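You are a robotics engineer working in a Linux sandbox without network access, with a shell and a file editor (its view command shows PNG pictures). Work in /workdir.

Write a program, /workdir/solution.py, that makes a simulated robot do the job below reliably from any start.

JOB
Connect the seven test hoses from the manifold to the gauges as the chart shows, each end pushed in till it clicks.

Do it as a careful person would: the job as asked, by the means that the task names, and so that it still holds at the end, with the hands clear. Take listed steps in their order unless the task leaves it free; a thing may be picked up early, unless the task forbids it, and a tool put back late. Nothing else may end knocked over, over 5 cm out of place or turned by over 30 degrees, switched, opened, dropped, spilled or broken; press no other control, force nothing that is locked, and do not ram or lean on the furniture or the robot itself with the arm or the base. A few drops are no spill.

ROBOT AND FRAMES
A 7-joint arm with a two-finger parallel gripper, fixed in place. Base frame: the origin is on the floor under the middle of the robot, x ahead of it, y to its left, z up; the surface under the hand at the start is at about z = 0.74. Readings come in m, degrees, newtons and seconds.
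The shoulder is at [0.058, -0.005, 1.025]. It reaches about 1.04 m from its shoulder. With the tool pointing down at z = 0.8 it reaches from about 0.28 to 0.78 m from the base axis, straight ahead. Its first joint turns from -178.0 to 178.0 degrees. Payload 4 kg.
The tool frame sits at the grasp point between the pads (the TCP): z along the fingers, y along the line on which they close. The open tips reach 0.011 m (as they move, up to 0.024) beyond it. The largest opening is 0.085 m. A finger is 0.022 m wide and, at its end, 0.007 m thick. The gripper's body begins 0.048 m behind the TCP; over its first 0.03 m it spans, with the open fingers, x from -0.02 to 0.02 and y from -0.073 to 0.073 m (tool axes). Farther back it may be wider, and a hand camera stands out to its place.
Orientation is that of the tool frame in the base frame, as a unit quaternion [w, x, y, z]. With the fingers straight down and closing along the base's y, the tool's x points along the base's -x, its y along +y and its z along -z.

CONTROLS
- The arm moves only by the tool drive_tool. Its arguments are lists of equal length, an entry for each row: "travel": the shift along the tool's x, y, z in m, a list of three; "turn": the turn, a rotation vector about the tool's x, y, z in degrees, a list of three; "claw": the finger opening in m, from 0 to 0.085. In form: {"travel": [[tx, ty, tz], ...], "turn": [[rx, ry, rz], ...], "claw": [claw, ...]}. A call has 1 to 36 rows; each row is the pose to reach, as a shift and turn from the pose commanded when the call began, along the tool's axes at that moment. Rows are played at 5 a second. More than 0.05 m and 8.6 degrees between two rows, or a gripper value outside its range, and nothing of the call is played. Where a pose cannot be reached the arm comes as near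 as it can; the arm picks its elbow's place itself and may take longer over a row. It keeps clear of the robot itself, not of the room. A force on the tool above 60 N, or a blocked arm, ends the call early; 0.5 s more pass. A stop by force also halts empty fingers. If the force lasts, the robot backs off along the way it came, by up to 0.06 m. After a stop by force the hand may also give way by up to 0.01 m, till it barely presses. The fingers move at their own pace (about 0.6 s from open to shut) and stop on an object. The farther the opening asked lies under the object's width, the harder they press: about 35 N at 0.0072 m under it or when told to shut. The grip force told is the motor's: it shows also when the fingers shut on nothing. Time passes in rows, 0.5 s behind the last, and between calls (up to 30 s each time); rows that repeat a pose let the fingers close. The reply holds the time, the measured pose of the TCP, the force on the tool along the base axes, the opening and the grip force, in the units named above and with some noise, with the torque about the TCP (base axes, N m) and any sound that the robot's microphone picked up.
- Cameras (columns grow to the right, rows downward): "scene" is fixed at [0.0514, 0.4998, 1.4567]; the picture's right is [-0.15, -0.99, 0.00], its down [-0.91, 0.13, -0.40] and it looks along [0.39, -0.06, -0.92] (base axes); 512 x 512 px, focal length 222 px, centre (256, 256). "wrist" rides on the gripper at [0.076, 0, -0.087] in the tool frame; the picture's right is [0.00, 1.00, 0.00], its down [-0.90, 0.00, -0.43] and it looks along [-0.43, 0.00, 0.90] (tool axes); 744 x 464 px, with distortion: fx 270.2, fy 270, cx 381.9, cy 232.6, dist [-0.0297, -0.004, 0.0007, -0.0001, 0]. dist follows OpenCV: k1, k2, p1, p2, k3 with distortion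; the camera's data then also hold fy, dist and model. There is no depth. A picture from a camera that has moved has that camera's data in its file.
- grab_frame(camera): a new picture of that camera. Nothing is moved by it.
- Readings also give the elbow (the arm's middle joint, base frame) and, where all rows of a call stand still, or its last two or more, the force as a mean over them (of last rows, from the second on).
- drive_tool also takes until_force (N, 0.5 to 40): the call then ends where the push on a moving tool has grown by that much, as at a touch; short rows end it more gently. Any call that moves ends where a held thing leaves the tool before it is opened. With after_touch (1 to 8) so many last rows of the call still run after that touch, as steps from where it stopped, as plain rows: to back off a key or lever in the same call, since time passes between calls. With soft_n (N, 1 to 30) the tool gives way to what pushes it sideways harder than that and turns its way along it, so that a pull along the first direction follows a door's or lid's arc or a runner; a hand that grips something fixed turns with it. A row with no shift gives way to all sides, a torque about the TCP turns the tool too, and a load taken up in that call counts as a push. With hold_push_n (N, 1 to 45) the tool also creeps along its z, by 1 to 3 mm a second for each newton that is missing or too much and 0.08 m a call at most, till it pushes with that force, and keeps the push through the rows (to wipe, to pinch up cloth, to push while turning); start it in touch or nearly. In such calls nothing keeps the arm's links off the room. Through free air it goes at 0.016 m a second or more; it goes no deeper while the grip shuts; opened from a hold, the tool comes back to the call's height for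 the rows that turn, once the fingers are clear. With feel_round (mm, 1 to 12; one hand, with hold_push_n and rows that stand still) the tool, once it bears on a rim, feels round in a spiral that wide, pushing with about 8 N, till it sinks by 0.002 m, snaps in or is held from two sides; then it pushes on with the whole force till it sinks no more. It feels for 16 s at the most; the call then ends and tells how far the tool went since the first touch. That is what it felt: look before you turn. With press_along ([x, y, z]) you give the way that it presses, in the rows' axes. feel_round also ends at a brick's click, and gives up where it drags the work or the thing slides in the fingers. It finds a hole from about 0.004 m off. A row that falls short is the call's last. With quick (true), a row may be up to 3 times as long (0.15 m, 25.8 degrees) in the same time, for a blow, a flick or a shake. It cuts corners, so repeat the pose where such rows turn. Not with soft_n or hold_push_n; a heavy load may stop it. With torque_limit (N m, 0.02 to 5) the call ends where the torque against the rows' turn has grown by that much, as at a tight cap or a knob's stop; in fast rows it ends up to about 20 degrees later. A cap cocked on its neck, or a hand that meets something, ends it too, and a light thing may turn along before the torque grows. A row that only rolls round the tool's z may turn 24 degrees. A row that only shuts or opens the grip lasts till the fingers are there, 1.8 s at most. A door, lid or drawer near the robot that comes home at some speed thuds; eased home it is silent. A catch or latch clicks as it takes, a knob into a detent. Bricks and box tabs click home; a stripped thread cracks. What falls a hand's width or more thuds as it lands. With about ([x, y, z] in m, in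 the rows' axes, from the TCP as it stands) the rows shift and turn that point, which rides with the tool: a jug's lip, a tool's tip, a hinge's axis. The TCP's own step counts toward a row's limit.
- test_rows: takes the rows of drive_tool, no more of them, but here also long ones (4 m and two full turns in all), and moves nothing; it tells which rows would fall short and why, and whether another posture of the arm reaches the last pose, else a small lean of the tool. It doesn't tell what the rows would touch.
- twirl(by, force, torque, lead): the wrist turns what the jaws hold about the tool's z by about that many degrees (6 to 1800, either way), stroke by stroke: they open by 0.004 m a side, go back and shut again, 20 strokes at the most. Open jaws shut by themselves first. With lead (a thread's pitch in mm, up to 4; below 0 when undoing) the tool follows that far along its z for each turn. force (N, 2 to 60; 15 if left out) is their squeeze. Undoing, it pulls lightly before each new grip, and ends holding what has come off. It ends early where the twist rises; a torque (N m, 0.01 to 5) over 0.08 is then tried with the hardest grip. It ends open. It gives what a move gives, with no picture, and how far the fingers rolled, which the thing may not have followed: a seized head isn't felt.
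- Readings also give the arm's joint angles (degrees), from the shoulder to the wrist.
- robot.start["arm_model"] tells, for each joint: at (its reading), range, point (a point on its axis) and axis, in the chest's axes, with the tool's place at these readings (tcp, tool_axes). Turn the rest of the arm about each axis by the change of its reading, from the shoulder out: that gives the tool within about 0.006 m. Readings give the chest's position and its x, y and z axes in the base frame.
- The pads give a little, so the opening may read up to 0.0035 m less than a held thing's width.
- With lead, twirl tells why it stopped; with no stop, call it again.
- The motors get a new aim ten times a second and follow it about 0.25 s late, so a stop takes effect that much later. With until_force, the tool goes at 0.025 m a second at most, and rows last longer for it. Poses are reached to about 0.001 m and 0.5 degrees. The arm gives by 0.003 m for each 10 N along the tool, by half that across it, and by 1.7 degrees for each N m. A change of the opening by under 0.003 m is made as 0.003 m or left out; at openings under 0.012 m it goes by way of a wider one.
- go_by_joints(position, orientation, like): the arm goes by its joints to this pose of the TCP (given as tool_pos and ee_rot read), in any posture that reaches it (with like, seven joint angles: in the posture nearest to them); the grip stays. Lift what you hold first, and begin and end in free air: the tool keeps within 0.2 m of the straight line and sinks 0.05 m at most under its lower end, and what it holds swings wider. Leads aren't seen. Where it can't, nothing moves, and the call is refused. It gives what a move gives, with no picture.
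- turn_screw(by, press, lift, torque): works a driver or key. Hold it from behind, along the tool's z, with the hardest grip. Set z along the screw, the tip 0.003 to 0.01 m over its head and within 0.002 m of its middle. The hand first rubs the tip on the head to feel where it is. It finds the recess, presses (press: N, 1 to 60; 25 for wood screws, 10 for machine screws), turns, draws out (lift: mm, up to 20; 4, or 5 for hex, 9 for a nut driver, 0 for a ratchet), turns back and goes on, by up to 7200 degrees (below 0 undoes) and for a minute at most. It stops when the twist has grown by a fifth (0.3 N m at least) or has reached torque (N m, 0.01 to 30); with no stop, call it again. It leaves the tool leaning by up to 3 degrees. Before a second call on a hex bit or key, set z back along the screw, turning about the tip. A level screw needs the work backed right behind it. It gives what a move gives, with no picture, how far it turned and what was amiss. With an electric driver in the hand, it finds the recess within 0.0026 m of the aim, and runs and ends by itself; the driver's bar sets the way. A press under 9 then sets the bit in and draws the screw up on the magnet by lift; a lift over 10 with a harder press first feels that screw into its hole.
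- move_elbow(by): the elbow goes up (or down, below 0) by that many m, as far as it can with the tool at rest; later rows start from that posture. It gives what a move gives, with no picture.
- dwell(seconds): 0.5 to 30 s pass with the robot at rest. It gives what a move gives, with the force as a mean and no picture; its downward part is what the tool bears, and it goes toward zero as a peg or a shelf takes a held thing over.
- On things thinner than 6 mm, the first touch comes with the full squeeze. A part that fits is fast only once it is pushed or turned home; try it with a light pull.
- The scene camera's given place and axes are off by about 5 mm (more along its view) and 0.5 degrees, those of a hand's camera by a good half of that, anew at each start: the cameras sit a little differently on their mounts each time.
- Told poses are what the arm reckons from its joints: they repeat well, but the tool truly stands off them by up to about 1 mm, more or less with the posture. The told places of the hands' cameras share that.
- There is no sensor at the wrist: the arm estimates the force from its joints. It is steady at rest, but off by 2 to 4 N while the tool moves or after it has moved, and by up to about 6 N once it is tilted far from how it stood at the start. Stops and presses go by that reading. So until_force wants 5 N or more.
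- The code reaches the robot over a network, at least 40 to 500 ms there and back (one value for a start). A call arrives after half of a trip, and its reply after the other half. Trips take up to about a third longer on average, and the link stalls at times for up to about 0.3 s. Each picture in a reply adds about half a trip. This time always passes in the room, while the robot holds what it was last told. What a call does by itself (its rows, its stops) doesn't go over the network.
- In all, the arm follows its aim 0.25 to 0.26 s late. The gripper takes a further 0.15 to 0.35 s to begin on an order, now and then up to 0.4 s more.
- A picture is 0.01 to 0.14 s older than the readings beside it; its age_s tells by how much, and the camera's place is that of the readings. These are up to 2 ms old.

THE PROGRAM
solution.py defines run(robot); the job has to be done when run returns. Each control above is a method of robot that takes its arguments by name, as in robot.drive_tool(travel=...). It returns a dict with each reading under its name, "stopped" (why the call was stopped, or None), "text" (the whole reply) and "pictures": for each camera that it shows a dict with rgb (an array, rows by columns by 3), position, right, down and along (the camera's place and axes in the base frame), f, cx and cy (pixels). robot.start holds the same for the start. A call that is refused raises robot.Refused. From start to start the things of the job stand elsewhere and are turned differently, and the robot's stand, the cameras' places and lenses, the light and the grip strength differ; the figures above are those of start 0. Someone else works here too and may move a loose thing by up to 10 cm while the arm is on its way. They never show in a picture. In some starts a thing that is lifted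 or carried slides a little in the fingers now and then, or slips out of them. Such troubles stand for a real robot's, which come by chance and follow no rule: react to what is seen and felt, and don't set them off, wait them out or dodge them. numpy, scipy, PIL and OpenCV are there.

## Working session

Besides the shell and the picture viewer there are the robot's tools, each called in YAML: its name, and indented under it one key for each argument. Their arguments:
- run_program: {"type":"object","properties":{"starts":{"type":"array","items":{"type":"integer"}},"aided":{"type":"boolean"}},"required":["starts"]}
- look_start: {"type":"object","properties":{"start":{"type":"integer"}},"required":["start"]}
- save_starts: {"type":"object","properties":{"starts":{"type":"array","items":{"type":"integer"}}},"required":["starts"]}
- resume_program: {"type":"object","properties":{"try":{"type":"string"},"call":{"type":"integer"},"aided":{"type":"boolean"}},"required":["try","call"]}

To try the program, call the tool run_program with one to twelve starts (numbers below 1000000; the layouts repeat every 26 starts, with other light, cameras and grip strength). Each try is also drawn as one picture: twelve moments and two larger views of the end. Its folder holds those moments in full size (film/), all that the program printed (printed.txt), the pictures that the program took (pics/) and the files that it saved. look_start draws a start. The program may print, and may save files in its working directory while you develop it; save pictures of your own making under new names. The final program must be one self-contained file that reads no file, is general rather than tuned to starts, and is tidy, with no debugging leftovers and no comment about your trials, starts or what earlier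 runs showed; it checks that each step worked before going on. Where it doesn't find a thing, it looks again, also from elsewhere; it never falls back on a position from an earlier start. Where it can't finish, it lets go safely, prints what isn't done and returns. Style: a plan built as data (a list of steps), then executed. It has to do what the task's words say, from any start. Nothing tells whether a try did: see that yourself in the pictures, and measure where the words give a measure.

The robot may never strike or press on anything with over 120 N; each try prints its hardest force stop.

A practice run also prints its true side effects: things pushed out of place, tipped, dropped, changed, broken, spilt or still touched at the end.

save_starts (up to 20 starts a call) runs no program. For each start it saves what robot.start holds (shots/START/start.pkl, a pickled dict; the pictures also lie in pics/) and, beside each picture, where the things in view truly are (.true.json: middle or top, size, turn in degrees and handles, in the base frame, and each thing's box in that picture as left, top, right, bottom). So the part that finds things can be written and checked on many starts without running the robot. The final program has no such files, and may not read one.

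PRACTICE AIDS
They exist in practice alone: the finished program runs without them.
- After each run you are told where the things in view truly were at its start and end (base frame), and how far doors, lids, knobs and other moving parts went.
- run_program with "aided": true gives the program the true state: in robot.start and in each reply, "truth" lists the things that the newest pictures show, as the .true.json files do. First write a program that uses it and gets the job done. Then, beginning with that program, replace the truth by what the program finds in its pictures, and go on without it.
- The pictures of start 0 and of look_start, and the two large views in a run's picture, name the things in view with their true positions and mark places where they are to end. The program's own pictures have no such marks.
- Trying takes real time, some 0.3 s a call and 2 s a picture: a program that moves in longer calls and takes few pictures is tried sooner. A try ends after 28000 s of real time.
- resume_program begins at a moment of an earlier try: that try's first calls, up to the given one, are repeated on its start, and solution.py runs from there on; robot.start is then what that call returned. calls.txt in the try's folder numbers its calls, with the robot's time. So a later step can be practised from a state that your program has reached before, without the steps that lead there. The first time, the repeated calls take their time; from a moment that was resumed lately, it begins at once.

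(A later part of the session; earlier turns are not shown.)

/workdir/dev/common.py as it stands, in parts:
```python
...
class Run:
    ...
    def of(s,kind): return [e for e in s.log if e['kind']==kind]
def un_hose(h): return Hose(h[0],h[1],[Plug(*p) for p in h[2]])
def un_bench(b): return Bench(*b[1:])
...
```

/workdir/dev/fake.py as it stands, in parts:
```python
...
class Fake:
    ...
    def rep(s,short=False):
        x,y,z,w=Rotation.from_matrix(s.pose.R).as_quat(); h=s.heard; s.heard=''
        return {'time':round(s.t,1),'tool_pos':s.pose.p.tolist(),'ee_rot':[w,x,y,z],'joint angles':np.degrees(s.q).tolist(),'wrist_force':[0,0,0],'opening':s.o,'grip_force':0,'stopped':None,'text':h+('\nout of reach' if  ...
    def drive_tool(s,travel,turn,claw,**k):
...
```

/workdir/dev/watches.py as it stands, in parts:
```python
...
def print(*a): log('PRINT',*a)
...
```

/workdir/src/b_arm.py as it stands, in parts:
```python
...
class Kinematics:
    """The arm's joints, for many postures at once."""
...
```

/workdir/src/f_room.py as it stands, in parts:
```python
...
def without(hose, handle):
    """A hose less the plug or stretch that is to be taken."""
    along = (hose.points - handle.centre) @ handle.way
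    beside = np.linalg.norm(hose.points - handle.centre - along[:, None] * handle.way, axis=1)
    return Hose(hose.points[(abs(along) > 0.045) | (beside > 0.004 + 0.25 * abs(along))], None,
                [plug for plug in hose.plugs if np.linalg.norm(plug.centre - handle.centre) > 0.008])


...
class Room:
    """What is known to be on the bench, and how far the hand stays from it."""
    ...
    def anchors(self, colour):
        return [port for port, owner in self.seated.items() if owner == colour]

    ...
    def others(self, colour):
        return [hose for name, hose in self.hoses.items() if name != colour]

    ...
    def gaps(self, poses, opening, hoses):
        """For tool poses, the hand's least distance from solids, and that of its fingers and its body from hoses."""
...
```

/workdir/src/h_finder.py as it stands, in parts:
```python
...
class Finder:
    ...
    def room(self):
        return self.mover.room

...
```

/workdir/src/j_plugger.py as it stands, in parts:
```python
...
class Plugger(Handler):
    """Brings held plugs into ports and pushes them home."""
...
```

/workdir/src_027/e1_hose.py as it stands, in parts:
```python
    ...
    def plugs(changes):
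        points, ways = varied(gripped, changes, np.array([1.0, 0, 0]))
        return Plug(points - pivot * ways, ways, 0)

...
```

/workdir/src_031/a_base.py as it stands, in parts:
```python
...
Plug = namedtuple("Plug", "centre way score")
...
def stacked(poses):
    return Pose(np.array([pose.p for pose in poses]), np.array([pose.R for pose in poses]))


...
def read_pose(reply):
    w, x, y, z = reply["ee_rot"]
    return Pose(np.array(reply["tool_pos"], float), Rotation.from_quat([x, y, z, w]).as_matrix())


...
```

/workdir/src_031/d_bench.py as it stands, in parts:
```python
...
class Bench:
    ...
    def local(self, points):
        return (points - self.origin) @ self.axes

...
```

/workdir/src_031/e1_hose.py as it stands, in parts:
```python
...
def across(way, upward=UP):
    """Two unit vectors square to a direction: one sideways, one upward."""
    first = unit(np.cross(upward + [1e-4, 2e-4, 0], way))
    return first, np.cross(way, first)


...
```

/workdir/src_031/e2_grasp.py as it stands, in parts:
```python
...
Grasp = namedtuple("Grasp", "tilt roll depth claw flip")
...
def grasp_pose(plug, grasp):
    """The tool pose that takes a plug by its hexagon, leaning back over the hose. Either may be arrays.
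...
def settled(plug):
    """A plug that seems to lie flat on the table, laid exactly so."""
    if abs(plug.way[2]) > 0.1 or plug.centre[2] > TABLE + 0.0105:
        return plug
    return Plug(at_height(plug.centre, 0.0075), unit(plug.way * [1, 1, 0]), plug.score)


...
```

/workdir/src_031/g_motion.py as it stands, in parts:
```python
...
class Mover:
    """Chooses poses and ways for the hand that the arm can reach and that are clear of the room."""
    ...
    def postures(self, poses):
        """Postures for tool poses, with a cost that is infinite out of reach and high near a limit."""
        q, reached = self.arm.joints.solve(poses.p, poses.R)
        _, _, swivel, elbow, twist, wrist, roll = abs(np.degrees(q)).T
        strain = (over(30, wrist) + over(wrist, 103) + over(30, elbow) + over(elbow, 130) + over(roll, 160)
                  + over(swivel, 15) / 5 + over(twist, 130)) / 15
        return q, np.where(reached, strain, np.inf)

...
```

```bash
cd /workdir && sed -i "s/'grip_force':0,/'grip_force':5,/" dev/fake.py && export OMP_NUM_THREADS=1 OPENBLAS_NUM_THREADS=1 && (time python3 dev/fake.py 015_start2) 2>&1 | tail -5 & cd /workdir; export OMP_NUM_THREADS=1 OPENBLAS_NUM_THREADS=1; sleep 1; (time python3 dev/fake.py 016_start12) 2>&1 | tail -5; wait; for r in 015_start2 016_start12; do echo $r; grep -E "SETBACK|PRINT|FAILED|Error|File|holds_well|approach|plug_grasp" /tmp/fake$r/log.txt | cut -c1-150 | head -70; done
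```

```text
seated 13 t 2049.5 calls 932

real	0m38.537s
user	0m37.673s
sys	0m0.613s
seated 14 t 2493.0 calls 1120

real	0m47.703s
user	0m46.736s
sys	0m0.640s
015_start2
< 6 plug_grasp 0.1s cost 0.4 (230.5 -86.7 7.5) az162 el0 s0.66 tilt 45 roll 0 depth 0.0 claw 28 flip 1
< 11 holds_well 0.1s True
< 11 approach 0.1s E lean -150 land (244 -94 42)
< 38 plug_grasp 0.1s cost 2.1 (266.6 -104.4 7.5) az-25 el0 s0.80 tilt 35 roll 0 depth 0.0 claw 28 flip 1
< 43 holds_well 0.1s True
< 43 approach 0.1s INLET lean -30
< 68 plug_grasp 0.1s cost 0.1 (224.0 81.0 7.5) az162 el0 s0.69 tilt 56 roll 0 depth 0.0 claw 23 flip 1
< 73 holds_well 0.1s True
< 73 approach 0.1s G lean -40 land (-56 -109 42)
< 102 plug_grasp 0.1s cost 2.3 (-77.7 -121.7 7.5) az-150 el0 s0.80 tilt 35 roll 0 depth 0.0 claw 28 flip 1
< 107 holds_well 0.1s True
< 107 approach 0.1s RETURN lean -150
< 134 plug_grasp 0.1s cost 0.0 (240.9 152.6 7.5) az163 el0 s0.83 tilt 56 roll 0 depth 0.0 claw 28 flip 1
< 139 holds_well 0.1s True
< 139 approach 0.1s C lean -140 land (145 -111 42)
< 168 plug_grasp 0.1s cost 2.3 (166.7 -123.3 7.5) az-30 el0 s0.80 tilt 35 roll 8 depth -1.2 claw 23 flip 1
< 173 holds_well 0.1s True
< 173 approach 0.1s TOOL lean -150
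< 198 plug_grasp 0.0s cost inf (-132.7 78.5 7.5) az-2 el0 s0.81 tilt 56 roll 0 depth 0.0 claw 28 flip 1
< 203 holds_well 0.0s False
< 219 plug_grasp 0.1s cost 0.0 (-507.5 -39.3 7.5) az-163 el0 s0.80 tilt 56 roll 0 depth 0.0 claw 28 flip 1
< 224 holds_well 0.1s True
< 224 approach 0.1s F lean -170 land (302 -58 42)
< 255 plug_grasp 0.1s cost 1.8 (326.4 -64.3 7.5) az-15 el0 s0.80 tilt 35 roll 0 depth 0.0 claw 28 flip 1
< 260 holds_well 0.1s True
< 260 approach 0.1s PILOT lean -150
< 287 plug_grasp 0.1s cost 0.0 (222.8 17.3 7.5) az180 el0 s0.76 tilt 56 roll 0 depth 0.0 claw 28 flip 1
< 292 holds_well 0.1s True
< 292 approach 0.1s A lean -130 land (71 -76 42)
< 319 plug_grasp 0.1s cost 1.9 (94.9 -84.7 7.5) az-20 el0 s0.80 tilt 20 roll 0 depth 0.0 claw 28 flip 1
< 325 holds_well 0.0s False
< 334 plug_grasp 0.1s cost 2.0 (82.2 -104.8 7.5) az-26 el0 s0.80 tilt 20 roll 0 depth 0.0 claw 28 flip 1
< 339 holds_well 0.0s False
< 348 plug_grasp 0.1s cost 1.9 (44.8 -118.4 7.5) az-33 el0 s0.80 tilt 20 roll 0 depth 0.0 claw 28 flip 1
< 353 holds_well 0.0s False
< 362 plug_grasp 0.1s cost 2.0 (29.6 -123.8 7.5) az-37 el0 s0.80 tilt 20 roll 0 depth 0.0 claw 28 flip 1
< 367 holds_well 0.0s False
PRINT plug in both ends of the red hose: no plug of the red hose can be taken
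< 378 plug_grasp 0.1s cost 1.9 (24.4 -112.4 7.5) az-35 el0 s0.80 tilt 20 roll 0 depth 0.0 claw 28 flip 1
< 383 holds_well 0.0s False
< 392 plug_grasp 0.1s cost 1.8 (35.8 -108.8 7.5) az-33 el0 s0.80 tilt 20 roll 0 depth 0.0 claw 28 flip 1
< 397 holds_well 0.0s False
< 406 plug_grasp 0.1s cost 2.0 (36.5 -123.4 7.5) az-36 el0 s0.80 tilt 20 roll 0 depth 0.0 claw 28 flip 1
< 411 holds_well 0.0s False
< 420 plug_grasp 0.1s cost 2.3 (-1.6 -125.1 7.5) az-43 el0 s0.80 tilt 20 roll 0 depth 0.0 claw 28 flip 1
< 425 holds_well 0.0s False
PRINT plug in both ends of the red hose: no plug of the red hose can be taken
< 436 plug_grasp 0.1s cost 2.2 (7.5 -124.6 7.5) az-41 el0 s0.80 tilt 20 roll 0 depth 0.0 claw 28 flip 1
< 441 holds_well 0.0s False
< 453 plug_grasp 0.1s cost 1.3 (-410.9 -47.5 7.5) az-170 el0 s0.80 tilt 35 roll 0 depth 0.0 claw 28 flip 1
< 458 holds_well 0.1s True
< 458 approach 0.1s RELIEF lean 170
< 484 plug_grasp 0.1s cost 0.0 (-233.1 213.2 7.5) az30 el0 s0.81 tilt 56 roll 0 depth 0.0 claw 28 flip 1
< 489 holds_well 0.2s True
< 489 approach 0.1s D lean -170 land (190 -111 42)
< 519 plug_grasp 0.1s cost 2.3 (211.7 -123.3 7.5) az-30 el0 s0.80 tilt 35 roll 0 depth 0.0 claw 28 flip 1
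< 524 holds_well 0.1s True
< 524 approach 0.1s LOW lean 180
< 549 plug_grasp 0.2s cost 0.0 (-216.9 -61.4 7.5) az30 el0 s0.78 tilt 56 roll 0 depth 0.0 claw 28 flip 1
< 554 holds_well 0.1s True
< 554 approach 0.1s B lean -110 land (116 -76 42)
< 582 plug_grasp 0.1s cost 2.1 (139.9 -84.7 7.5) az-20 el0 s0.80 tilt 20 roll 0 depth 0.0 claw 28 flip 1
< 587 holds_well 0.0s False
< 596 plug_grasp 0.1s cost 2.2 (43.9 -132.3 7.5) az-45 el0 s0.80 tilt 20 roll 0 depth 0.0 claw 28 flip 1
< 601 holds_well 0.0s False
< 610 plug_grasp 0.1s cost 2.1 (36.1 -124.0 7.5) az-45 el0 s0.80 tilt 20 roll 0 depth 0.0 claw 28 flip 1
< 615 holds_well 0.0s False
< 624 plug_grasp 0.1s cost 2.1 (44.7 -123.9 7.5) az-43 el0 s0.80 tilt 20 roll 0 depth 0.0 claw 28 flip 1
< 629 holds_well 0.0s False
PRINT plug in both ends of the blue hose: no plug of the blue hose can be taken
016_start12
< 6 plug_grasp 0.0s cost inf (116.4 78.9 7.5) az-152 el0 s0.78 tilt 56 roll 0 depth 0.0 claw 28 flip 1
< 11 holds_well 0.0s False
< 27 plug_grasp 0.1s cost 0.0 (481.8 -111.5 7.5) az-37 el0 s0.80 tilt 56 roll 0 depth 0.0 claw 28 flip 1
< 32 holds_well 0.1s True
< 32 approach 0.1s C lean -130 land (146 -109 42)
< 59 plug_grasp 0.1s cost 2.0 (168.0 -121.1 7.5) az-30 el0 s0.80 tilt 35 roll 0 depth -1.2 claw 28 flip 1
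< 64 holds_well 0.1s True
< 64 approach 0.1s TOOL lean -30
< 89 plug_grasp 0.1s cost 2.0 (246.0 79.7 7.5) az-146 el0 s0.63 tilt 0 roll 0 depth 0.0 claw 28 flip 1
< 94 holds_well 0.0s False
< 103 plug_grasp 0.1s cost 2.7 (229.1 69.8 7.5) az-107 el0 s0.80 tilt 0 roll 0 depth 0.0 claw 28 flip 1
< 108 holds_well 0.0s False
< 118 plug_grasp 0.1s cost 0.4 (302.1 210.9 7.5) az91 el0 s0.80 tilt 56 roll 0 depth 0.0 claw 28 flip 1
< 123 holds_well 0.1s True
< 123 approach 0.1s G lean -50 land (-55 -111 42)
< 153 plug_grasp 0.1s cost 1.7 (-76.3 -123.9 7.5) az-150 el0 s0.80 tilt 20 roll 0 depth 0.0 claw 28 flip 1
< 158 holds_well 0.0s False
< 167 plug_grasp 0.1s cost 1.7 (-62.2 -127.9 7.5) az-147 el0 s0.80 tilt 20 roll 0 depth 0.0 claw 28 flip 1
< 172 holds_well 0.0s False
< 181 plug_grasp 0.1s cost 1.7 (-69.7 -127.1 7.5) az-148 el0 s0.80 tilt 20 roll 0 depth 0.0 claw 28 flip 1
< 186 holds_well 0.0s False
< 195 plug_grasp 0.1s cost 1.7 (-59.5 -122.0 7.5) az-148 el0 s0.80 tilt 20 roll 0 depth 0.0 claw 28 flip 1
< 200 holds_well 0.0s False
PRINT plug in both ends of the black hose: no plug of the black hose can be taken
< 211 plug_grasp 0.1s cost 1.7 (-63.7 -125.4 7.5) az-148 el0 s0.80 tilt 20 roll 0 depth 0.0 claw 28 flip 1
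< 216 holds_well 0.0s False
< 225 plug_grasp 0.1s cost 1.7 (-71.4 -124.4 7.5) az-149 el0 s0.80 tilt 20 roll 0 depth 0.0 claw 28 flip 1
< 230 holds_well 0.0s False
< 239 plug_grasp 0.1s cost 1.7 (-57.1 -128.6 7.5) az-146 el0 s0.80 tilt 20 roll 0 depth 0.0 claw 28 flip 1
< 244 holds_well 0.0s False
< 253 plug_grasp 0.1s cost 1.7 (-68.7 -124.6 7.5) az-149 el0 s0.80 tilt 20 roll 0 depth 0.0 claw 28 flip 1
< 258 holds_well 0.0s False
PRINT plug in both ends of the black hose: no plug of the black hose can be taken
< 269 plug_grasp 0.1s cost 1.7 (-58.6 -119.3 7.5) az-148 el0 s0.80 tilt 20 roll 0 depth 0.0 claw 28 flip 1
< 275 holds_well 0.0s False
< 287 plug_grasp 0.1s cost 1.0 (398.8 -94.0 7.5) az-20 el0 s0.80 tilt 35 roll 0 depth 0.0 claw 28 flip 1
< 292 holds_well 0.1s True
< 292 approach 0.1s RETURN lean -20
< 317 plug_grasp 0.1s cost 0.0 (200.5 -135.2 7.5) az166 el0 s0.68 tilt 56 roll 0 depth 0.0 claw 28 flip 1
< 322 holds_well 0.1s True
< 322 approach 0.1s E lean -50 land (-154 -94 42)
< 350 plug_grasp 0.1s cost 1.7 (-176.3 -105.1 7.5) az-155 el0 s0.80 tilt 20 roll 0 depth 0.0 claw 28 flip 1
< 355 holds_well 0.0s False
< 364 plug_grasp 0.1s cost 1.6 (-179.9 -110.9 7.5) az-154 el0 s0.80 tilt 35 roll 0 depth 0.0 claw 28 flip 1
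< 369 holds_well 0.1s True
< 369 approach 0.1s INLET lean -30
< 395 plug_grasp 0.1s cost 2.8 (-231.3 19.2 7.5) az11 el0 s0.84 tilt 45 roll 0 depth 0.0 claw 28 flip 1
< 400 holds_well 0.1s True
< 400 approach 0.1s F lean -60 land (-109 -94 42)
< 428 plug_grasp 0.1s cost 1.7 (-131.3 -105.1 7.5) az-155 el0 s0.80 tilt 20 roll 0 depth 0.0 claw 28 flip 1
< 433 holds_well 0.0s False
< 442 plug_grasp 0.1s cost 1.6 (-134.9 -110.9 7.5) az-154 el0 s0.80 tilt 35 roll 0 depth 0.0 claw 28 flip 1
< 447 holds_well 0.1s True
< 447 approach 0.1s PILOT lean -150
< 472 plug_grasp 0.1s cost 5.1 (-122.7 48.1 7.5) az20 el0 s0.83 tilt 0 roll 8 depth 0.0 claw 23 flip 1
< 494 plug_grasp 0.1s cost 0.2 (209.5 -12.9 7.5) az173 el0 s0.76 tilt 45 roll 0 depth 0.0 claw 28 flip 1
< 499 holds_well 0.1s True
< 499 approach 0.1s A lean -130 land (46 -125 42)
< 527 plug_grasp 0.1s cost 1.7 (66.6 -139.2 7.5) az-35 el0 s0.80 tilt 20 roll 0 depth 0.0 claw 28 flip 1
< 532 holds_well 0.0s False
< 541 plug_grasp 0.1s cost 1.7 (61.7 -127.2 7.5) az-33 el0 s0.80 tilt 20 roll 0 depth 0.0 claw 28 flip 1
< 546 holds_well 0.0s False
< 555 plug_grasp 0.1s cost 1.7 (69.0 -126.6 7.5) az-32 el0 s0.80 tilt 20 roll 0 depth 0.0 claw 28 flip 1
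< 560 holds_well 0.0s False
< 569 plug_grasp 0.1s cost 1.7 (58.5 -121.9 7.5) az-32 el0 s0.80 tilt 20 roll 0 depth 0.0 claw 28 flip 1
< 574 holds_well 0.0s False
PRINT plug in both ends of the red hose: no plug of the red hose can be taken
< 585 plug_grasp 0.1s cost 1.7 (62.6 -125.7 7.5) az-32 el0 s0.80 tilt 20 roll 0 depth 0.0 claw 28 flip 1
< 590 holds_well 0.0s False
< 599 plug_grasp 0.1s cost 1.7 (70.0 -124.9 7.5) az-31 el0 s0.80 tilt 20 roll 0 depth 0.0 claw 28 flip 1
```

```bash
cd /workdir && cat dev/common.py; ls runs | tail -32 | tr '\n' ' '; for d in runs/030_* runs/031_*; do awk '/plug in both ends/{f=1} /plug in one|clear the way/{f=0} f&&/plug_grasp/{print FILENAME, $0}' $d/log.txt | sed 's/runs\///; s/\/log.txt//' | cut -c1-140; done
```

```text
import glob, json, pickle, sys, time, os
for _f in sorted(glob.glob('/workdir/src/*.py')):
    exec(compile(open(_f).read(), _f, 'exec'))
def load(png):
    d=json.load(open(png[:-4]+'.json')); d['rgb']=cv2.imread(png)[...,::-1].copy()
    return Picture(d)
def pics(run,cam='wrist'): return [load(f) for f in sorted(glob.glob(f'/workdir/runs/{run}/pics/*_{cam}.png'))]
def save(name,img): cv2.imwrite(f'/workdir/v/{name}.png',np.clip(img,0,255).astype(np.uint8)[...,::-1] if img.ndim==3 else np.clip(img,0,255).astype(np.uint8))
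def grid(ims,n):
    h=max(i.shape[0] for i in ims); w=max(i.shape[1] for i in ims)
    ims=[np.pad(i,((0,h-i.shape[0]),(0,w-i.shape[1]),(0,0))) for i in ims]
    ims+= [np.zeros_like(ims[0])]*(-len(ims)%n)
    return np.vstack([np.hstack(ims[i:i+n]) for i in range(0,len(ims),n)])
S14=(0,2,6,12,14,15,17,18,20,23,24,25)
def cal14(s):
    o,yaw,m=pickle.load(open('/workdir/cal14.pkl','rb'))[s]
    P=pics(f'014_start{s}')[1:]
    for p in P: p.remount(m)
    return Bench(o[0],o[1],yaw),m,P
def truth(s):
    T=[]
    for c in ('scene','wrist'):
        for t in json.load(open(f'/workdir/shots/{s%26}/pics/000_{c}.true.json'))['things']:
            if not any(t['name']==u['name'] and t['centre']==u['centre'] for u in T): T.append(t)
    return T
EYE=Pose(np.array([0.076,0,-0.087]),np.array([[0,-0.9026,-0.4305],[1,0,0],[0,-0.4305,0.9026]]))
def tool_of(p,eye=EYE):
    R=p.told.R@eye.R.T
    return Pose(p.told.p-R@eye.p,R)
def prep14(s):
    b,m,P=cal14(s)
    g=lattice(b.world([0,0.05,0.003]),b.ex,b.ey,0.42,0.1,0.004)
    im=sample(P[0].rgb,P[0].project(g)); grey=np.median(im[abs(b.local(g)[...,0])>0.2],0)
    for k,p in enumerate(P):
        p.rgb*=grey.mean()/grey
        p.tool=tool_of(p); p.hide_fingers(0.085 if k<8 else (0.03,0.017,0,0)[k-8])
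    return b,m,P
def draw_plug(img,p,pl,col=(255,0,255),z=1):
    side=unit(np.cross(pl.way,pl.centre-p.position))
    prof=[(-25,4.4),(-13,4.4),(-13,6),(-9,6),(-8.2,8.4),(12.2,8.4),(13,3.5),(25,3.5)]
    pts=np.array([pl.centre+(s*pl.way+r*side)/1000 for s,r in prof+[(s,-r) for s,r in prof[::-1]]])
    cv2.polylines(img,[((p.project(pts)+0.5)*z*16-8).astype(np.int32)],True,col,1,cv2.LINE_AA,4)
np.set_printoptions(suppress=True,linewidth=170,precision=4)
def tri(obs):
    A=np.zeros((3,3));b=np.zeros(3)
    for c,uv in obs:
        d=c.rays(np.array(uv,float))[0]; M=np.eye(3)-np.outer(d,d); A+=M; b+=M@c.position
    return np.linalg.solve(A,b)
COL=dict(red=(255,0,0),orange=(255,140,0),yellow=(255,255,0),green=(0,255,0),blue=(0,120,255),white=(255,0,255),black=(0,255,255))
class Run:
    def __init__(s,name):
        s.dir=sorted(glob.glob(f'/workdir/runs/{name}*'))[-1] if not os.path.isdir(f'/workdir/runs/{name}') else f'/workdir/runs/{name}'
        s.log=pickle.load(open(s.dir+'/log.pkl','rb')); s.meta={e['index']:e for e in s.log if e['kind']=='pic'}
        s.files=sorted(glob.glob(s.dir+'/pics/*.png'),key=lambda f:int(os.path.basename(f).split('_')[0])); s.cache={}
        s.files=[f for f in s.files if not os.path.basename(f).startswith('000')]
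        s.file=dict(zip(sorted(s.meta),s.files[-len(s.meta):] if len(s.files)>=len(s.meta) else s.files))
    def pic(s,i):
        if isinstance(i,(tuple,list)): i=i[1]
        if i not in s.cache:
            e=s.meta[i]; p=load(s.file[i]); p.index=i
            if e['camera']=='wrist':
                p.tool=Pose(*e['tool']); p.rgb*=e['balance']; p.remount(e['mount']); p.hide_fingers(e['opening'])
            if len(s.cache)>25: s.cache.clear()
            s.cache[i]=p
        return s.cache[i]
    def of(s,kind): return [e for e in s.log if e['kind']==kind]
def un_hose(h): return Hose(h[0],h[1],[Plug(*p) for p in h[2]])
def un_bench(b): return Bench(*b[1:])
def draw_hose(img,p,h,c,z=1):
    cv2.polylines(img,[((p.project(h.points)+0.5)*z*16-8).astype(np.int32)],False,COL[c],1,cv2.LINE_AA,4)
    for pl in h.plugs: draw_plug(img,p,pl,COL[c],z)
def u8(p): return np.ascontiguousarray(np.clip(p.rgb,0,255).astype(np.uint8))
026_start20 027_start0 027_start12 027_start14 027_start2 027_start20 028_start0 029_start0 030_start1 030_start10 030_start11 030_start13 030_start16 030_start19 030_start3 030_start4 030_start5 030_start7 030_start8 030_start9 031_start0 031_start1 031_start10 031_start12 031_start13 031_start16 031_start18 031_start19 031_start3 031_start4 031_start7 031_start9 030_start1 < 94 plug_grasp 0.0s none
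030_start1 < 116 plug_grasp 0.2s cost 0.0 (115.7 6.2 64.1) az-14 el-26 s0.60 tilt 56 roll 0 depth 0.0 claw 28 flip 1
030_start1 < 128 plug_grasp 0.1s cost 0.0 (115.2 3.4 54.7) az-14 el-34 s0.59 tilt 56 roll 0 depth 0.0 claw 28 flip 1
030_start1 < 147 plug_grasp 0.1s cost 0.2 (56.4 -66.5 17.3) az-127 el-32 s0.62 tilt 45 roll 0 depth 0.0 claw 28 flip 1
030_start1 < 160 plug_grasp 0.1s cost 0.2 (56.2 -66.5 15.6) az-128 el-31 s0.65 tilt 45 roll 0 depth 0.0 claw 28 flip 1
030_start1 < 182 plug_grasp 0.1s cost 0.2 (15.4 -72.2 11.2) az-157 el-19 s0.60 tilt 45 roll 0 depth 0.0 claw 28 flip 1
030_start1 < 200 plug_grasp 0.1s cost 0.0 (-8.8 -92.3 11.3) az-162 el-20 s0.62 tilt 56 roll 0 depth 0.0 claw 28 flip 1
030_start1 < 218 plug_grasp 0.1s cost 0.2 (252.9 27.3 10.1) az34 el-13 s0.69 tilt 56 roll 0 depth 0.0 claw 28 flip 1
030_start10 < 151 plug_grasp 0.0s cost 2.4 (191.9 148.5 7.5) az75 el0 s0.73 tilt 20 roll -8 depth -1.2 claw 23 flip 1
030_start10 < 242 plug_grasp 0.1s cost 0.5 (-22.2 -152.3 7.5) az-113 el0 s0.74 tilt 20 roll 0 depth 0.0 claw 28 flip 1
030_start11 < 94 plug_grasp 0.1s cost 0.5 (-73.9 -56.8 20.0) az-84 el-43 s0.81 tilt 45 roll -8 depth 0.0 claw 28 flip 1
030_start11 < 169 plug_grasp 0.1s cost 2.8 (-48.7 -66.4 14.2) az-43 el-18 s0.87 tilt 10 roll 0 depth 0.0 claw 28 flip 1
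030_start11 < 187 plug_grasp 0.1s cost 2.1 (-64.6 -73.9 13.0) az-59 el-13 s0.84 tilt 20 roll 0 depth 0.0 claw 28 flip 1
030_start11 < 205 plug_grasp 0.1s cost 0.8 (40.9 -103.6 12.6) az-21 el-23 s0.86 tilt 0 roll 0 depth 0.0 claw 28 flip 1
030_start11 < 277 plug_grasp 0.1s cost 0.6 (86.2 -55.7 7.5) az44 el0 s0.67 tilt 45 roll 0 depth 0.0 claw 23 flip 1
030_start13 < 122 plug_grasp 0.1s cost 0.1 (295.1 104.1 7.5) az65 el0 s0.69 tilt 56 roll 0 depth 0.0 claw 28 flip 1
030_start13 < 215 plug_grasp 0.1s cost 0.7 (151.4 -150.4 12.0) az-95 el-20 s0.66 tilt 45 roll 8 depth 0.0 claw 28 flip 1
030_start16 < 83 plug_grasp 0.1s cost 0.3 (237.4 -53.1 7.5) az-46 el0 s0.69 tilt 35 roll 0 depth 0.0 claw 28 flip 1
030_start16 < 189 plug_grasp 0.0s none
030_start16 < 207 plug_grasp 0.0s cost 1.7 (66.0 19.7 48.5) az-178 el-1 s0.58 tilt 56 roll -8 depth 0.0 claw 28 flip 1
030_start16 < 228 plug_grasp 0.1s cost 0.2 (68.4 -67.7 13.4) az-176 el-20 s0.72 tilt 45 roll 0 depth 0.0 claw 28 flip 1
030_start16 < 246 plug_grasp 0.1s cost 0.1 (71.4 -94.6 12.9) az-159 el-21 s0.61 tilt 56 roll 0 depth 0.0 claw 28 flip 1
030_start16 < 270 plug_grasp 0.1s cost 0.2 (277.6 38.3 7.5) az64 el0 s0.70 tilt 45 roll 0 depth 0.0 claw 28 flip 1
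030_start19 < 85 plug_grasp 0.0s cost inf (176.9 -15.0 12.3) az-71 el-20 s0.66 tilt 56 roll 0 depth 0.0 claw 28 flip 1
030_start19 < 103 plug_grasp 0.1s cost 0.3 (323.8 76.7 7.5) az7 el0 s0.76 tilt 35 roll 0 depth 0.0 claw 28 flip 1
030_start19 < 122 plug_grasp 0.1s cost 0.2 (256.3 -97.2 7.5) az-12 el0 s0.71 tilt 45 roll 0 depth 0.0 claw 28 flip 1
030_start19 < 225 plug_grasp 0.1s cost 0.4 (-0.5 -126.5 10.1) az-100 el-12 s0.61 tilt 45 roll 0 depth 0.0 claw 28 flip 1
030_start3 < 88 plug_grasp 0.1s cost 0.7 (50.5 -97.0 13.6) az-80 el-26 s0.82 tilt 35 roll 8 depth 0.0 claw 28 flip 1
030_start3 < 228 plug_grasp 0.1s cost 0.4 (279.9 58.3 7.5) az57 el0 s0.71 tilt 45 roll 0 depth 0.0 claw 28 flip 1
030_start4 < 168 plug_grasp 0.0s none
030_start4 < 202 plug_grasp 0.0s none
030_start4 < 220 plug_grasp 0.1s cost 0.0 (-320.5 46.9 7.5) az-152 el0 s0.84 tilt 56 roll 0 depth 0.0 claw 28 flip 1
030_start5 < 84 plug_grasp 0.1s cost 0.4 (275.3 58.9 7.5) az57 el0 s0.71 tilt 45 roll 0 depth 0.0 claw 28 flip 1
030_start5 < 111 plug_grasp 0.1s cost 0.5 (246.1 81.5 12.3) az68 el-13 s0.72 tilt 20 roll 0 depth 0.0 claw 28 flip 1
030_start5 < 128 plug_grasp 0.1s cost 0.5 (261.1 80.1 12.2) az58 el-16 s0.71 tilt 20 roll 0 depth 0.0 claw 28 flip 1
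030_start5 < 146 plug_grasp 0.1s cost 0.6 (367.1 165.1 7.5) az51 el0 s0.69 tilt 10 roll 0 depth 0.0 claw 28 flip 1
030_start5 < 163 plug_grasp 0.1s cost 0.6 (278.8 84.4 9.8) az60 el-9 s0.77 tilt 10 roll 0 depth 0.0 claw 28 flip 1
030_start5 < 181 plug_grasp 0.1s cost 0.8 (287.1 75.0 8.6) az52 el-7 s0.72 tilt 0 roll 0 depth 0.0 claw 28 flip 1
030_start5 < 254 plug_grasp 0.1s cost 0.2 (240.6 71.1 7.5) az114 el0 s0.75 tilt 45 roll 0 depth 0.0 claw 28 flip 1
030_start5 < 272 plug_grasp 0.1s cost 0.6 (311.7 114.3 7.5) az-31 el0 s0.67 tilt 10 roll 0 depth 0.0 claw 28 flip 1
030_start7 < 91 plug_grasp 0.1s cost 1.4 (217.6 -67.1 7.5) az-59 el0 s0.72 tilt -10 roll 0 depth 0.0 claw 28 flip 1
030_start7 < 205 plug_grasp 0.0s none
030_start7 < 223 plug_grasp 0.1s cost 0.3 (317.5 96.5 7.5) az-15 el0 s0.62 tilt 35 roll 0 depth 0.0 claw 28 flip 1
030_start8 < 115 plug_grasp 0.1s cost 0.6 (345.1 0.1 7.5) az26 el0 s0.69 tilt 10 roll 0 depth 0.0 claw 28 flip 1
030_start8 < 132 plug_grasp 0.1s cost 0.6 (347.7 5.4 7.5) az26 el0 s0.67 tilt 10 roll 0 depth 0.0 claw 28 flip 1
030_start8 < 148 plug_grasp 0.1s cost 0.6 (350.4 6.8 7.5) az25 el0 s0.69 tilt 10 roll 0 depth 0.0 claw 28 flip 1
030_start8 < 166 plug_grasp 0.1s cost 0.6 (302.8 116.2 8.7) az67 el-6 s0.63 tilt 10 roll 0 depth 0.0 claw 28 flip 1
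030_start9 < 86 plug_grasp 0.1s cost 0.2 (-126.0 -152.3 8.1) az-118 el-7 s0.72 tilt 45 roll 0 depth 0.0 claw 28 flip 1
030_start9 < 228 plug_grasp 0.1s cost 0.0 (240.5 40.5 11.3) az-49 el-21 s0.65 tilt 56 roll 0 depth 0.0 claw 28 flip 1
```

```bash
cd /workdir && cat dev/t_lean3.py | head -30; cat > dev/t_why.py <<'E'
exec(open('/workdir/dev/common.py').read())
class A: pass
def build(R,s):
    st=R.of('origin')[0]['data'][0]
    arm=A(); arm.joints=Kinematics(st); arm.reply=s['reply']; arm.pose=read_pose(s['reply']); arm.posture=np.radians(s['reply']['joint angles']); arm.opening=s['reply']['opening']
    m=Mover.__new__(Mover); m.arm=arm; m.random=np.random.default_rng(0); m.room=Room(un_bench(s['bench']))
    m.room.hoses={c:un_hose(h) for c,h in s['hoses'].items()}; m.room.seated=dict(s['seated'])
    h=Plugger(m); h.colour=s['colour']; h.held=s['held'] and Plug(*s['held']); h.along=s.get('along'); h.curl=s.get('curl',0); h.far_part=s.get('far_part') and un_hose(s['far_part'])
    return h
if __name__=='__main__':
  for a in sys.argv[1:]:
    n,c=a.split(':'); R=Run(n); e=[e for e in R.of('state') if e['call']==int(c) and e['at']=='plug_grasp'][0]
    h=build(R,e['state']); colour=e['args'][0]; hose=h.room.hoses[colour]; pl=settled(hose.plugs[0]); b=h.bench
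    print(a,colour,'plug',(b.local(pl.centre)*1000).round(),(pl.way@b.axes).round(2),'anchor',h.room.anchors(colour),'r',np.linalg.norm(pl.centre[:2]).round(2))
    side,up=across(pl.way); rel=(hose.points[::-1]-pl.centre)@np.stack([pl.way,side,up],1)*1000
    print('   hose',' '.join('(%d %d %d)'%tuple(p) for p in rel[::6]))
    for t in (20,35,45,56,66):
        P=stacked([grasp_pose(pl,Grasp(np.radians(t),0,0,0.028,1))])
        print('   tilt',t,'own',np.round(np.ravel(h.room.gaps(P,0.028,[without(hose,pl)]))*1000),'others',np.round(np.ravel(h.room.gaps(P,0.028,h.room.others(colour)))*1000)[1:],'strain',h.mover.postures(P)[1].round(1),np.degrees(h.mover.postures(P)[0]).round())
E
export OMP_NUM_THREADS=1 OPENBLAS_NUM_THREADS=1; python3 dev/t_why.py 030_start8:115 030_start8:166 030_start5:111 030_start5:146 030_start5:272 030_start11:169 030_start11:205 030_start7:91 030_start10:151 030_start10:242
```

```text
import sys; sys.path.insert(0,'/workdir/dev')
from common import *
rough=pickle.load(open('/workdir/rough.pkl','rb'))
class A: pass
for s in map(int,sys.argv[1:]):
    st=pickle.load(open(f'/workdir/shots/{s}/start.pkl','rb'))
    r=rough[s]; b=Bench(*r[:3]) if not hasattr(r[0],'__len__') else Bench(r[0][0],r[0][1],r[1])
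    arm=A(); arm.joints=Kinematics(st); m=Mover.__new__(Mover); m.arm=arm; m.room=Room(b); m.random=np.random.default_rng(0)
    h=Plugger(m)
    az=np.arange(80,281,10); leans=heading(b.yaw+np.radians(az)); out={}
    for c in ('white','black','yellow','orange','red','green','blue'):
        h.colour=c
        for p in ENDS[c]:
            for pitch in (24,34,45,55):
                a=np.radians(pitch); h.held=Plug(PAD,np.array([np.sin(a),0,np.cos(a)]),1)
                out.setdefault(pitch,[]).append(h.lean_costs(p,leans).min())
        for p in ENDS[c]: m.room.seated[p]=c
        m.room.hoses[c]=arch(*[m.room.ferrule(p) for p in ENDS[c]])
    for k,v in out.items(): print('start %2d r %.2f'%(s,np.hypot(*b.origin[:2])),k,' '.join('%4.1f'%x if x<30 else '   .' for x in v))
030_start8:115 black plug [345.   0.   7.] [0.9  0.44 0.  ] anchor [6] r 0.59
   hose (-24 0 0) (-60 1 1) (-96 -2 0) (-129 -13 6) (-162 -21 16) (-189 -16 36) (-184 10 59) (-179 39 79) (-181 71 94) (-190 93 76)
   tilt 20 own [ 3. 41. 44.] others [84. 54.] strain [0.8] [[-21.  44.   6. 105.  29.  18. -66.]]
   tilt 35 own [ 2. 37. 36.] others [80. 51.] strain [1.9] [[ 11.  52.  42. 118.  44.  -7. -97.]]
   tilt 45 own [ 2. 34. 29.] others [78. 30.] strain [0.7] [[ -12.   50.    1.  122.  121.   40. -170.]]
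   tilt 56 own [ 2. 31.  7.] others [76.  7.] strain [0.8] [[ -22.   60.  -20.  124.  124.   72. -171.]]
   tilt 66 own [ -2.  29. -17.] others [ 74. -12.] strain [1.] [[ -27.   73.  -31.  123.  128.   97. -171.]]
030_start8:166 black plug [303. 116.   9.] [ 0.39  0.91 -0.11] anchor [6] r 0.68
   hose (-24 0 0) (-60 0 0) (-94 -2 7) (-101 -11 39) (-91 -21 72) (-79 -31 104) (-72 -41 137) (-57 -51 169) (-51 -60 202) (-41 -70 235)
   tilt 20 own [ 5. 42.  0.] others [92. 54.] strain [0.] [[-23.  51.   0.  83.  -0.  32.  -0.]]
   tilt 35 own [  4.  37. -15.] others [92. 54.] strain [1.9] [[-23.  47.   0. 102.   0.   2.  -0.]]
   tilt 45 own [  3.  35. -19.] others [92. 54.] strain [0.8] [[-23.  48.   0. 111.   0. -19.  -1.]]
   tilt 56 own [  3.  32. -19.] others [92. 54.] strain [0.] [[-23.  53.   0. 120.   0. -42.  -0.]]
   tilt 66 own [  3.  29. -19.] others [92. 48.] strain [0.] [[-22.  60.   1. 124.   0. -64.  -1.]]
030_start5:111 black plug [246.  81.  12.] [ 0.37  0.9  -0.23] anchor [6] r 0.6
   hose (-24 0 0) (-60 -1 0) (-96 -5 -5) (-125 -15 -23) (-156 -27 -37) (-177 -44 -19) (-163 -39 10) (-146 -26 38) (-128 -12 66) (-124 -3 101)
   tilt 20 own [ 9. 41. 22.] others [88. 54.] strain [0.] [[24. 46.  0. 92.  0. 35. -1.]]
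   tilt 35 own [ 8. 37. -4.] others [89. 54.] strain [1.6] [[ 25.  42.   1. 110.   2.   7.  -3.]]
   tilt 45 own [  7.  34. -32.] others [90. 54.] strain [1.1] [[ 26.  42.   2. 120.   1. -14.  -3.]]
   tilt 56 own [  7.  31. -30.] others [92. 54.] strain [0.] [[ 27.  47.   2. 130.  -0. -39.  -2.]]
   tilt 66 own [  7.  28. -33.] others [92. 51.] strain [0.4] [[ 27.  55.   3. 136.  -1. -63.  -3.]]
030_start5:146 black plug [367. 165.   7.] [0.64 0.77 0.  ] anchor [6] r 0.73
   hose (-24 0 0) (-59 6 -1) (-87 17 16) (-110 29 42) (-122 48 70) (-150 61 83) (-185 52 80) (-220 50 85) (-253 56 96) (-276 72 80)
   tilt 20 own [ 3. 41. 43.] others [32. 49.] strain [0.2] [[ 19.  53.   1.  80.   9.  28. -21.]]
   tilt 35 own [ 2. 37. 18.] others [34. 52.] strain [1.9] [[ 31.  52.  15.  98.  20.  -2. -39.]]
   tilt 45 own [ 2. 34.  6.] others [36. 53.] strain [0.7] [[ 40.  55.  25. 107.   5. -21. -33.]]
   tilt 56 own [ 2. 31. -4.] others [38. 52.] strain [0.2] [[ 45.  62.  30. 113.  -6. -41. -31.]]
   tilt 66 own [ -2.  29. -13.] others [40. 50.] strain [2.7] [[  19.   66.  -10.  114.  159.   69. -171.]]
030_start5:272 black plug [312. 114.   7.] [ 0.86 -0.51  0.  ] anchor [6] r 0.66
   hose (-24 0 1) (-43 -11 18) (-43 -25 51) (-50 -33 85) (-64 -40 118) (-79 -69 126) (-77 -103 116) (-75 -138 108) (-83 -171 100) (-93 -189 73)
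   tilt 20 own [ 3. 27. -3.] others [72. 54.] strain [0.] [[  29.   59.    0.   65.   22.   62. -116.]]
   tilt 35 own [  2.  23. -16.] others [67. 50.] strain [0.] [[  36.   66.    0.   58.   34.   74. -126.]]
   tilt 45 own [  2.  21. -13.] others [65. 38.] strain [0.] [[  40.   72.    0.   51.   40.   82. -130.]]
   tilt 56 own [-17.  19. -13.] others [62. 23.] strain [0.] [[  43.   79.    0.   42.   47.   92. -131.]]
   tilt 66 own [-41.  19.  -6.] others [60. 13.] strain [0.] [[  45.   88.    0.   31.   53.  102. -129.]]
030_start11:169 red plug [-49. -66.  14.] [ 0.69 -0.65 -0.31] anchor [0] r 0.56
   hose (-24 0 0) (-49 -14 5) (-35 -43 -2) (-14 -22 -15) (-8 6 2) (-24 26 17) (-56 14 25) (-90 3 31) (-122 10 45) (-139 0 21)
   tilt 20 own [11. -2. 11.] others [92. 54.] strain [0.] [[  56.   47.    0.   89.    1.   45. -145.]]
   tilt 35 own [ 7. -5.  4.] others [92. 54.] strain [0.] [[  61.   55.    0.   72.    9.   67. -154.]]
   tilt 45 own [  4.  -5. -10.] others [92. 54.] strain [0.] [[  64.   63.    0.   58.   12.   83. -156.]]
   tilt 56 own [-15.  -6. -15.] others [92. 54.] strain [0.] [[  66.   73.    0.   40.   16.  101. -156.]]
   tilt 66 own [-21.  -5. -30.] others [92. 54.] strain [inf] [[  72.   82.   23.   26.    0.  113. -147.]]
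030_start11:205 red plug [  41. -104.   13.] [ 0.86 -0.33 -0.39] anchor [0] r 0.52
   hose (-25 0 0) (-45 8 19) (-39 30 47) (-34 45 76) (-60 58 93) (-95 57 87) (-126 52 69) (-157 51 52) (-186 52 31) (-207 46 2)
   tilt 20 own [ 9. 31. -9.] others [92. 54.] strain [0.] [[  44.   42.   -0.  102.   -4.   35. -107.]]
   tilt 35 own [  9.  27. -12.] others [92. 54.] strain [0.] [[  53.   46.    0.   95.   14.   47. -130.]]
   tilt 45 own [  8.  25. -10.] others [92. 54.] strain [0.] [[  58.   50.    0.   88.   22.   57. -139.]]
   tilt 56 own [ 7. 23. -9.] others [92. 54.] strain [0.] [[  63.   56.    0.   80.   27.   68. -145.]]
   tilt 66 own [ 7. 22. -7.] others [92. 54.] strain [0.] [[  66.   62.    0.   72.   31.   79. -148.]]
030_start7:91 white plug [218. -67.   7.] [ 0.51 -0.86  0.  ] anchor [4] r 0.5
   hose (-24 0 2) (-60 0 4) (-96 2 4) (-120 0 27) (-102 -7 56) (-79 -16 82) (-66 -13 112) (-60 5 142) (-56 25 171) (-49 41 203)
   tilt 20 own [  3.  41. -28.] others [21. 28.] strain [0.] [[  33.   49.    0.   92.   16.   55. -148.]]
   tilt 35 own [  2.  36. -35.] others [18. 21.] strain [0.] [[  38.   58.    0.   78.   22.   74. -153.]]
   tilt 45 own [ -1.  33. -22.] others [15. 16.] strain [0.] [[  40.   65.    0.   68.   24.   86. -155.]]
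   tilt 56 own [-15.  31. -25.] others [12.  7.] strain [0.] [[  43.   74.    0.   57.   27.   99. -155.]]
   tilt 66 own [-17.  28. -30.] others [ 10. -14.] strain [0.6] [[  44.   83.    0.   44.   31.  112. -153.]]
030_start10:151 white plug [192. 148.   7.] [0.26 0.97 0.  ] anchor [4] r 0.63
   hose (-24 0 -1) (-60 0 -2) (-96 -4 -2) (-131 -14 -2) (-165 -19 6) (-199 -10 12) (-221 15 4) (-240 44 -4) (-255 77 -5) (-269 110 -4)
   tilt 20 own [-2. 42. 46.] others [21. 33.] strain [1.] [[ 38.  45.   1. 100.   6.  15. -13.]]
   tilt 35 own [-6. 38. 38.] others [22. 36.] strain [0.9] [[ 46.  46.  10. 116.   5. -16. -16.]]
   tilt 45 own [-12.  35.  33.] others [23. 38.] strain [0.] [[ 48.  50.  12. 124.  -2. -37. -12.]]
   tilt 56 own [-19.  32.  14.] others [24. 32.] strain [0.] [[ 52.  59.  15. 130.  -5. -61. -16.]]
   tilt 66 own [-26.  30.  -6.] others [24. 26.] strain [3.4] [[  32.   69.  -13.  131.  170.   87. -171.]]
030_start10:242 black plug [ -22. -152.    7.] [-0.39 -0.92  0.  ] anchor [6] r 0.33
   hose (-24 0 2) (-60 -2 9) (-92 -13 19) (-120 -30 33) (-140 -44 57) (-136 -49 92) (-128 -54 126) (-121 -61 161) (-112 -67 195) (-103 -74 230)
   tilt 20 own [ 3. 39. 29.] others [70. 54.] strain [0.] [[ 57.  39.  -1. 119. -17.  40. 160.]]
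   tilt 35 own [ 2. 34. 15.] others [68. 18.] strain [0.4] [[ 51.  48.  -0. 106. -19.  58. 165.]]
   tilt 45 own [ 2. 32.  6.] others [ 68. -26.] strain [0.5] [[ 49.  55.  -0.  98. -20.  70. 167.]]
   tilt 56 own [-11.  29.   2.] others [ 67. -43.] strain [0.6] [[ 47.  63.  -0.  88. -21.  82. 168.]]
   tilt 66 own [-40.  27.  -7.] others [ 66. -39.] strain [0.6] [[ 46.  71.   0.  80. -21.  93. 169.]]
```

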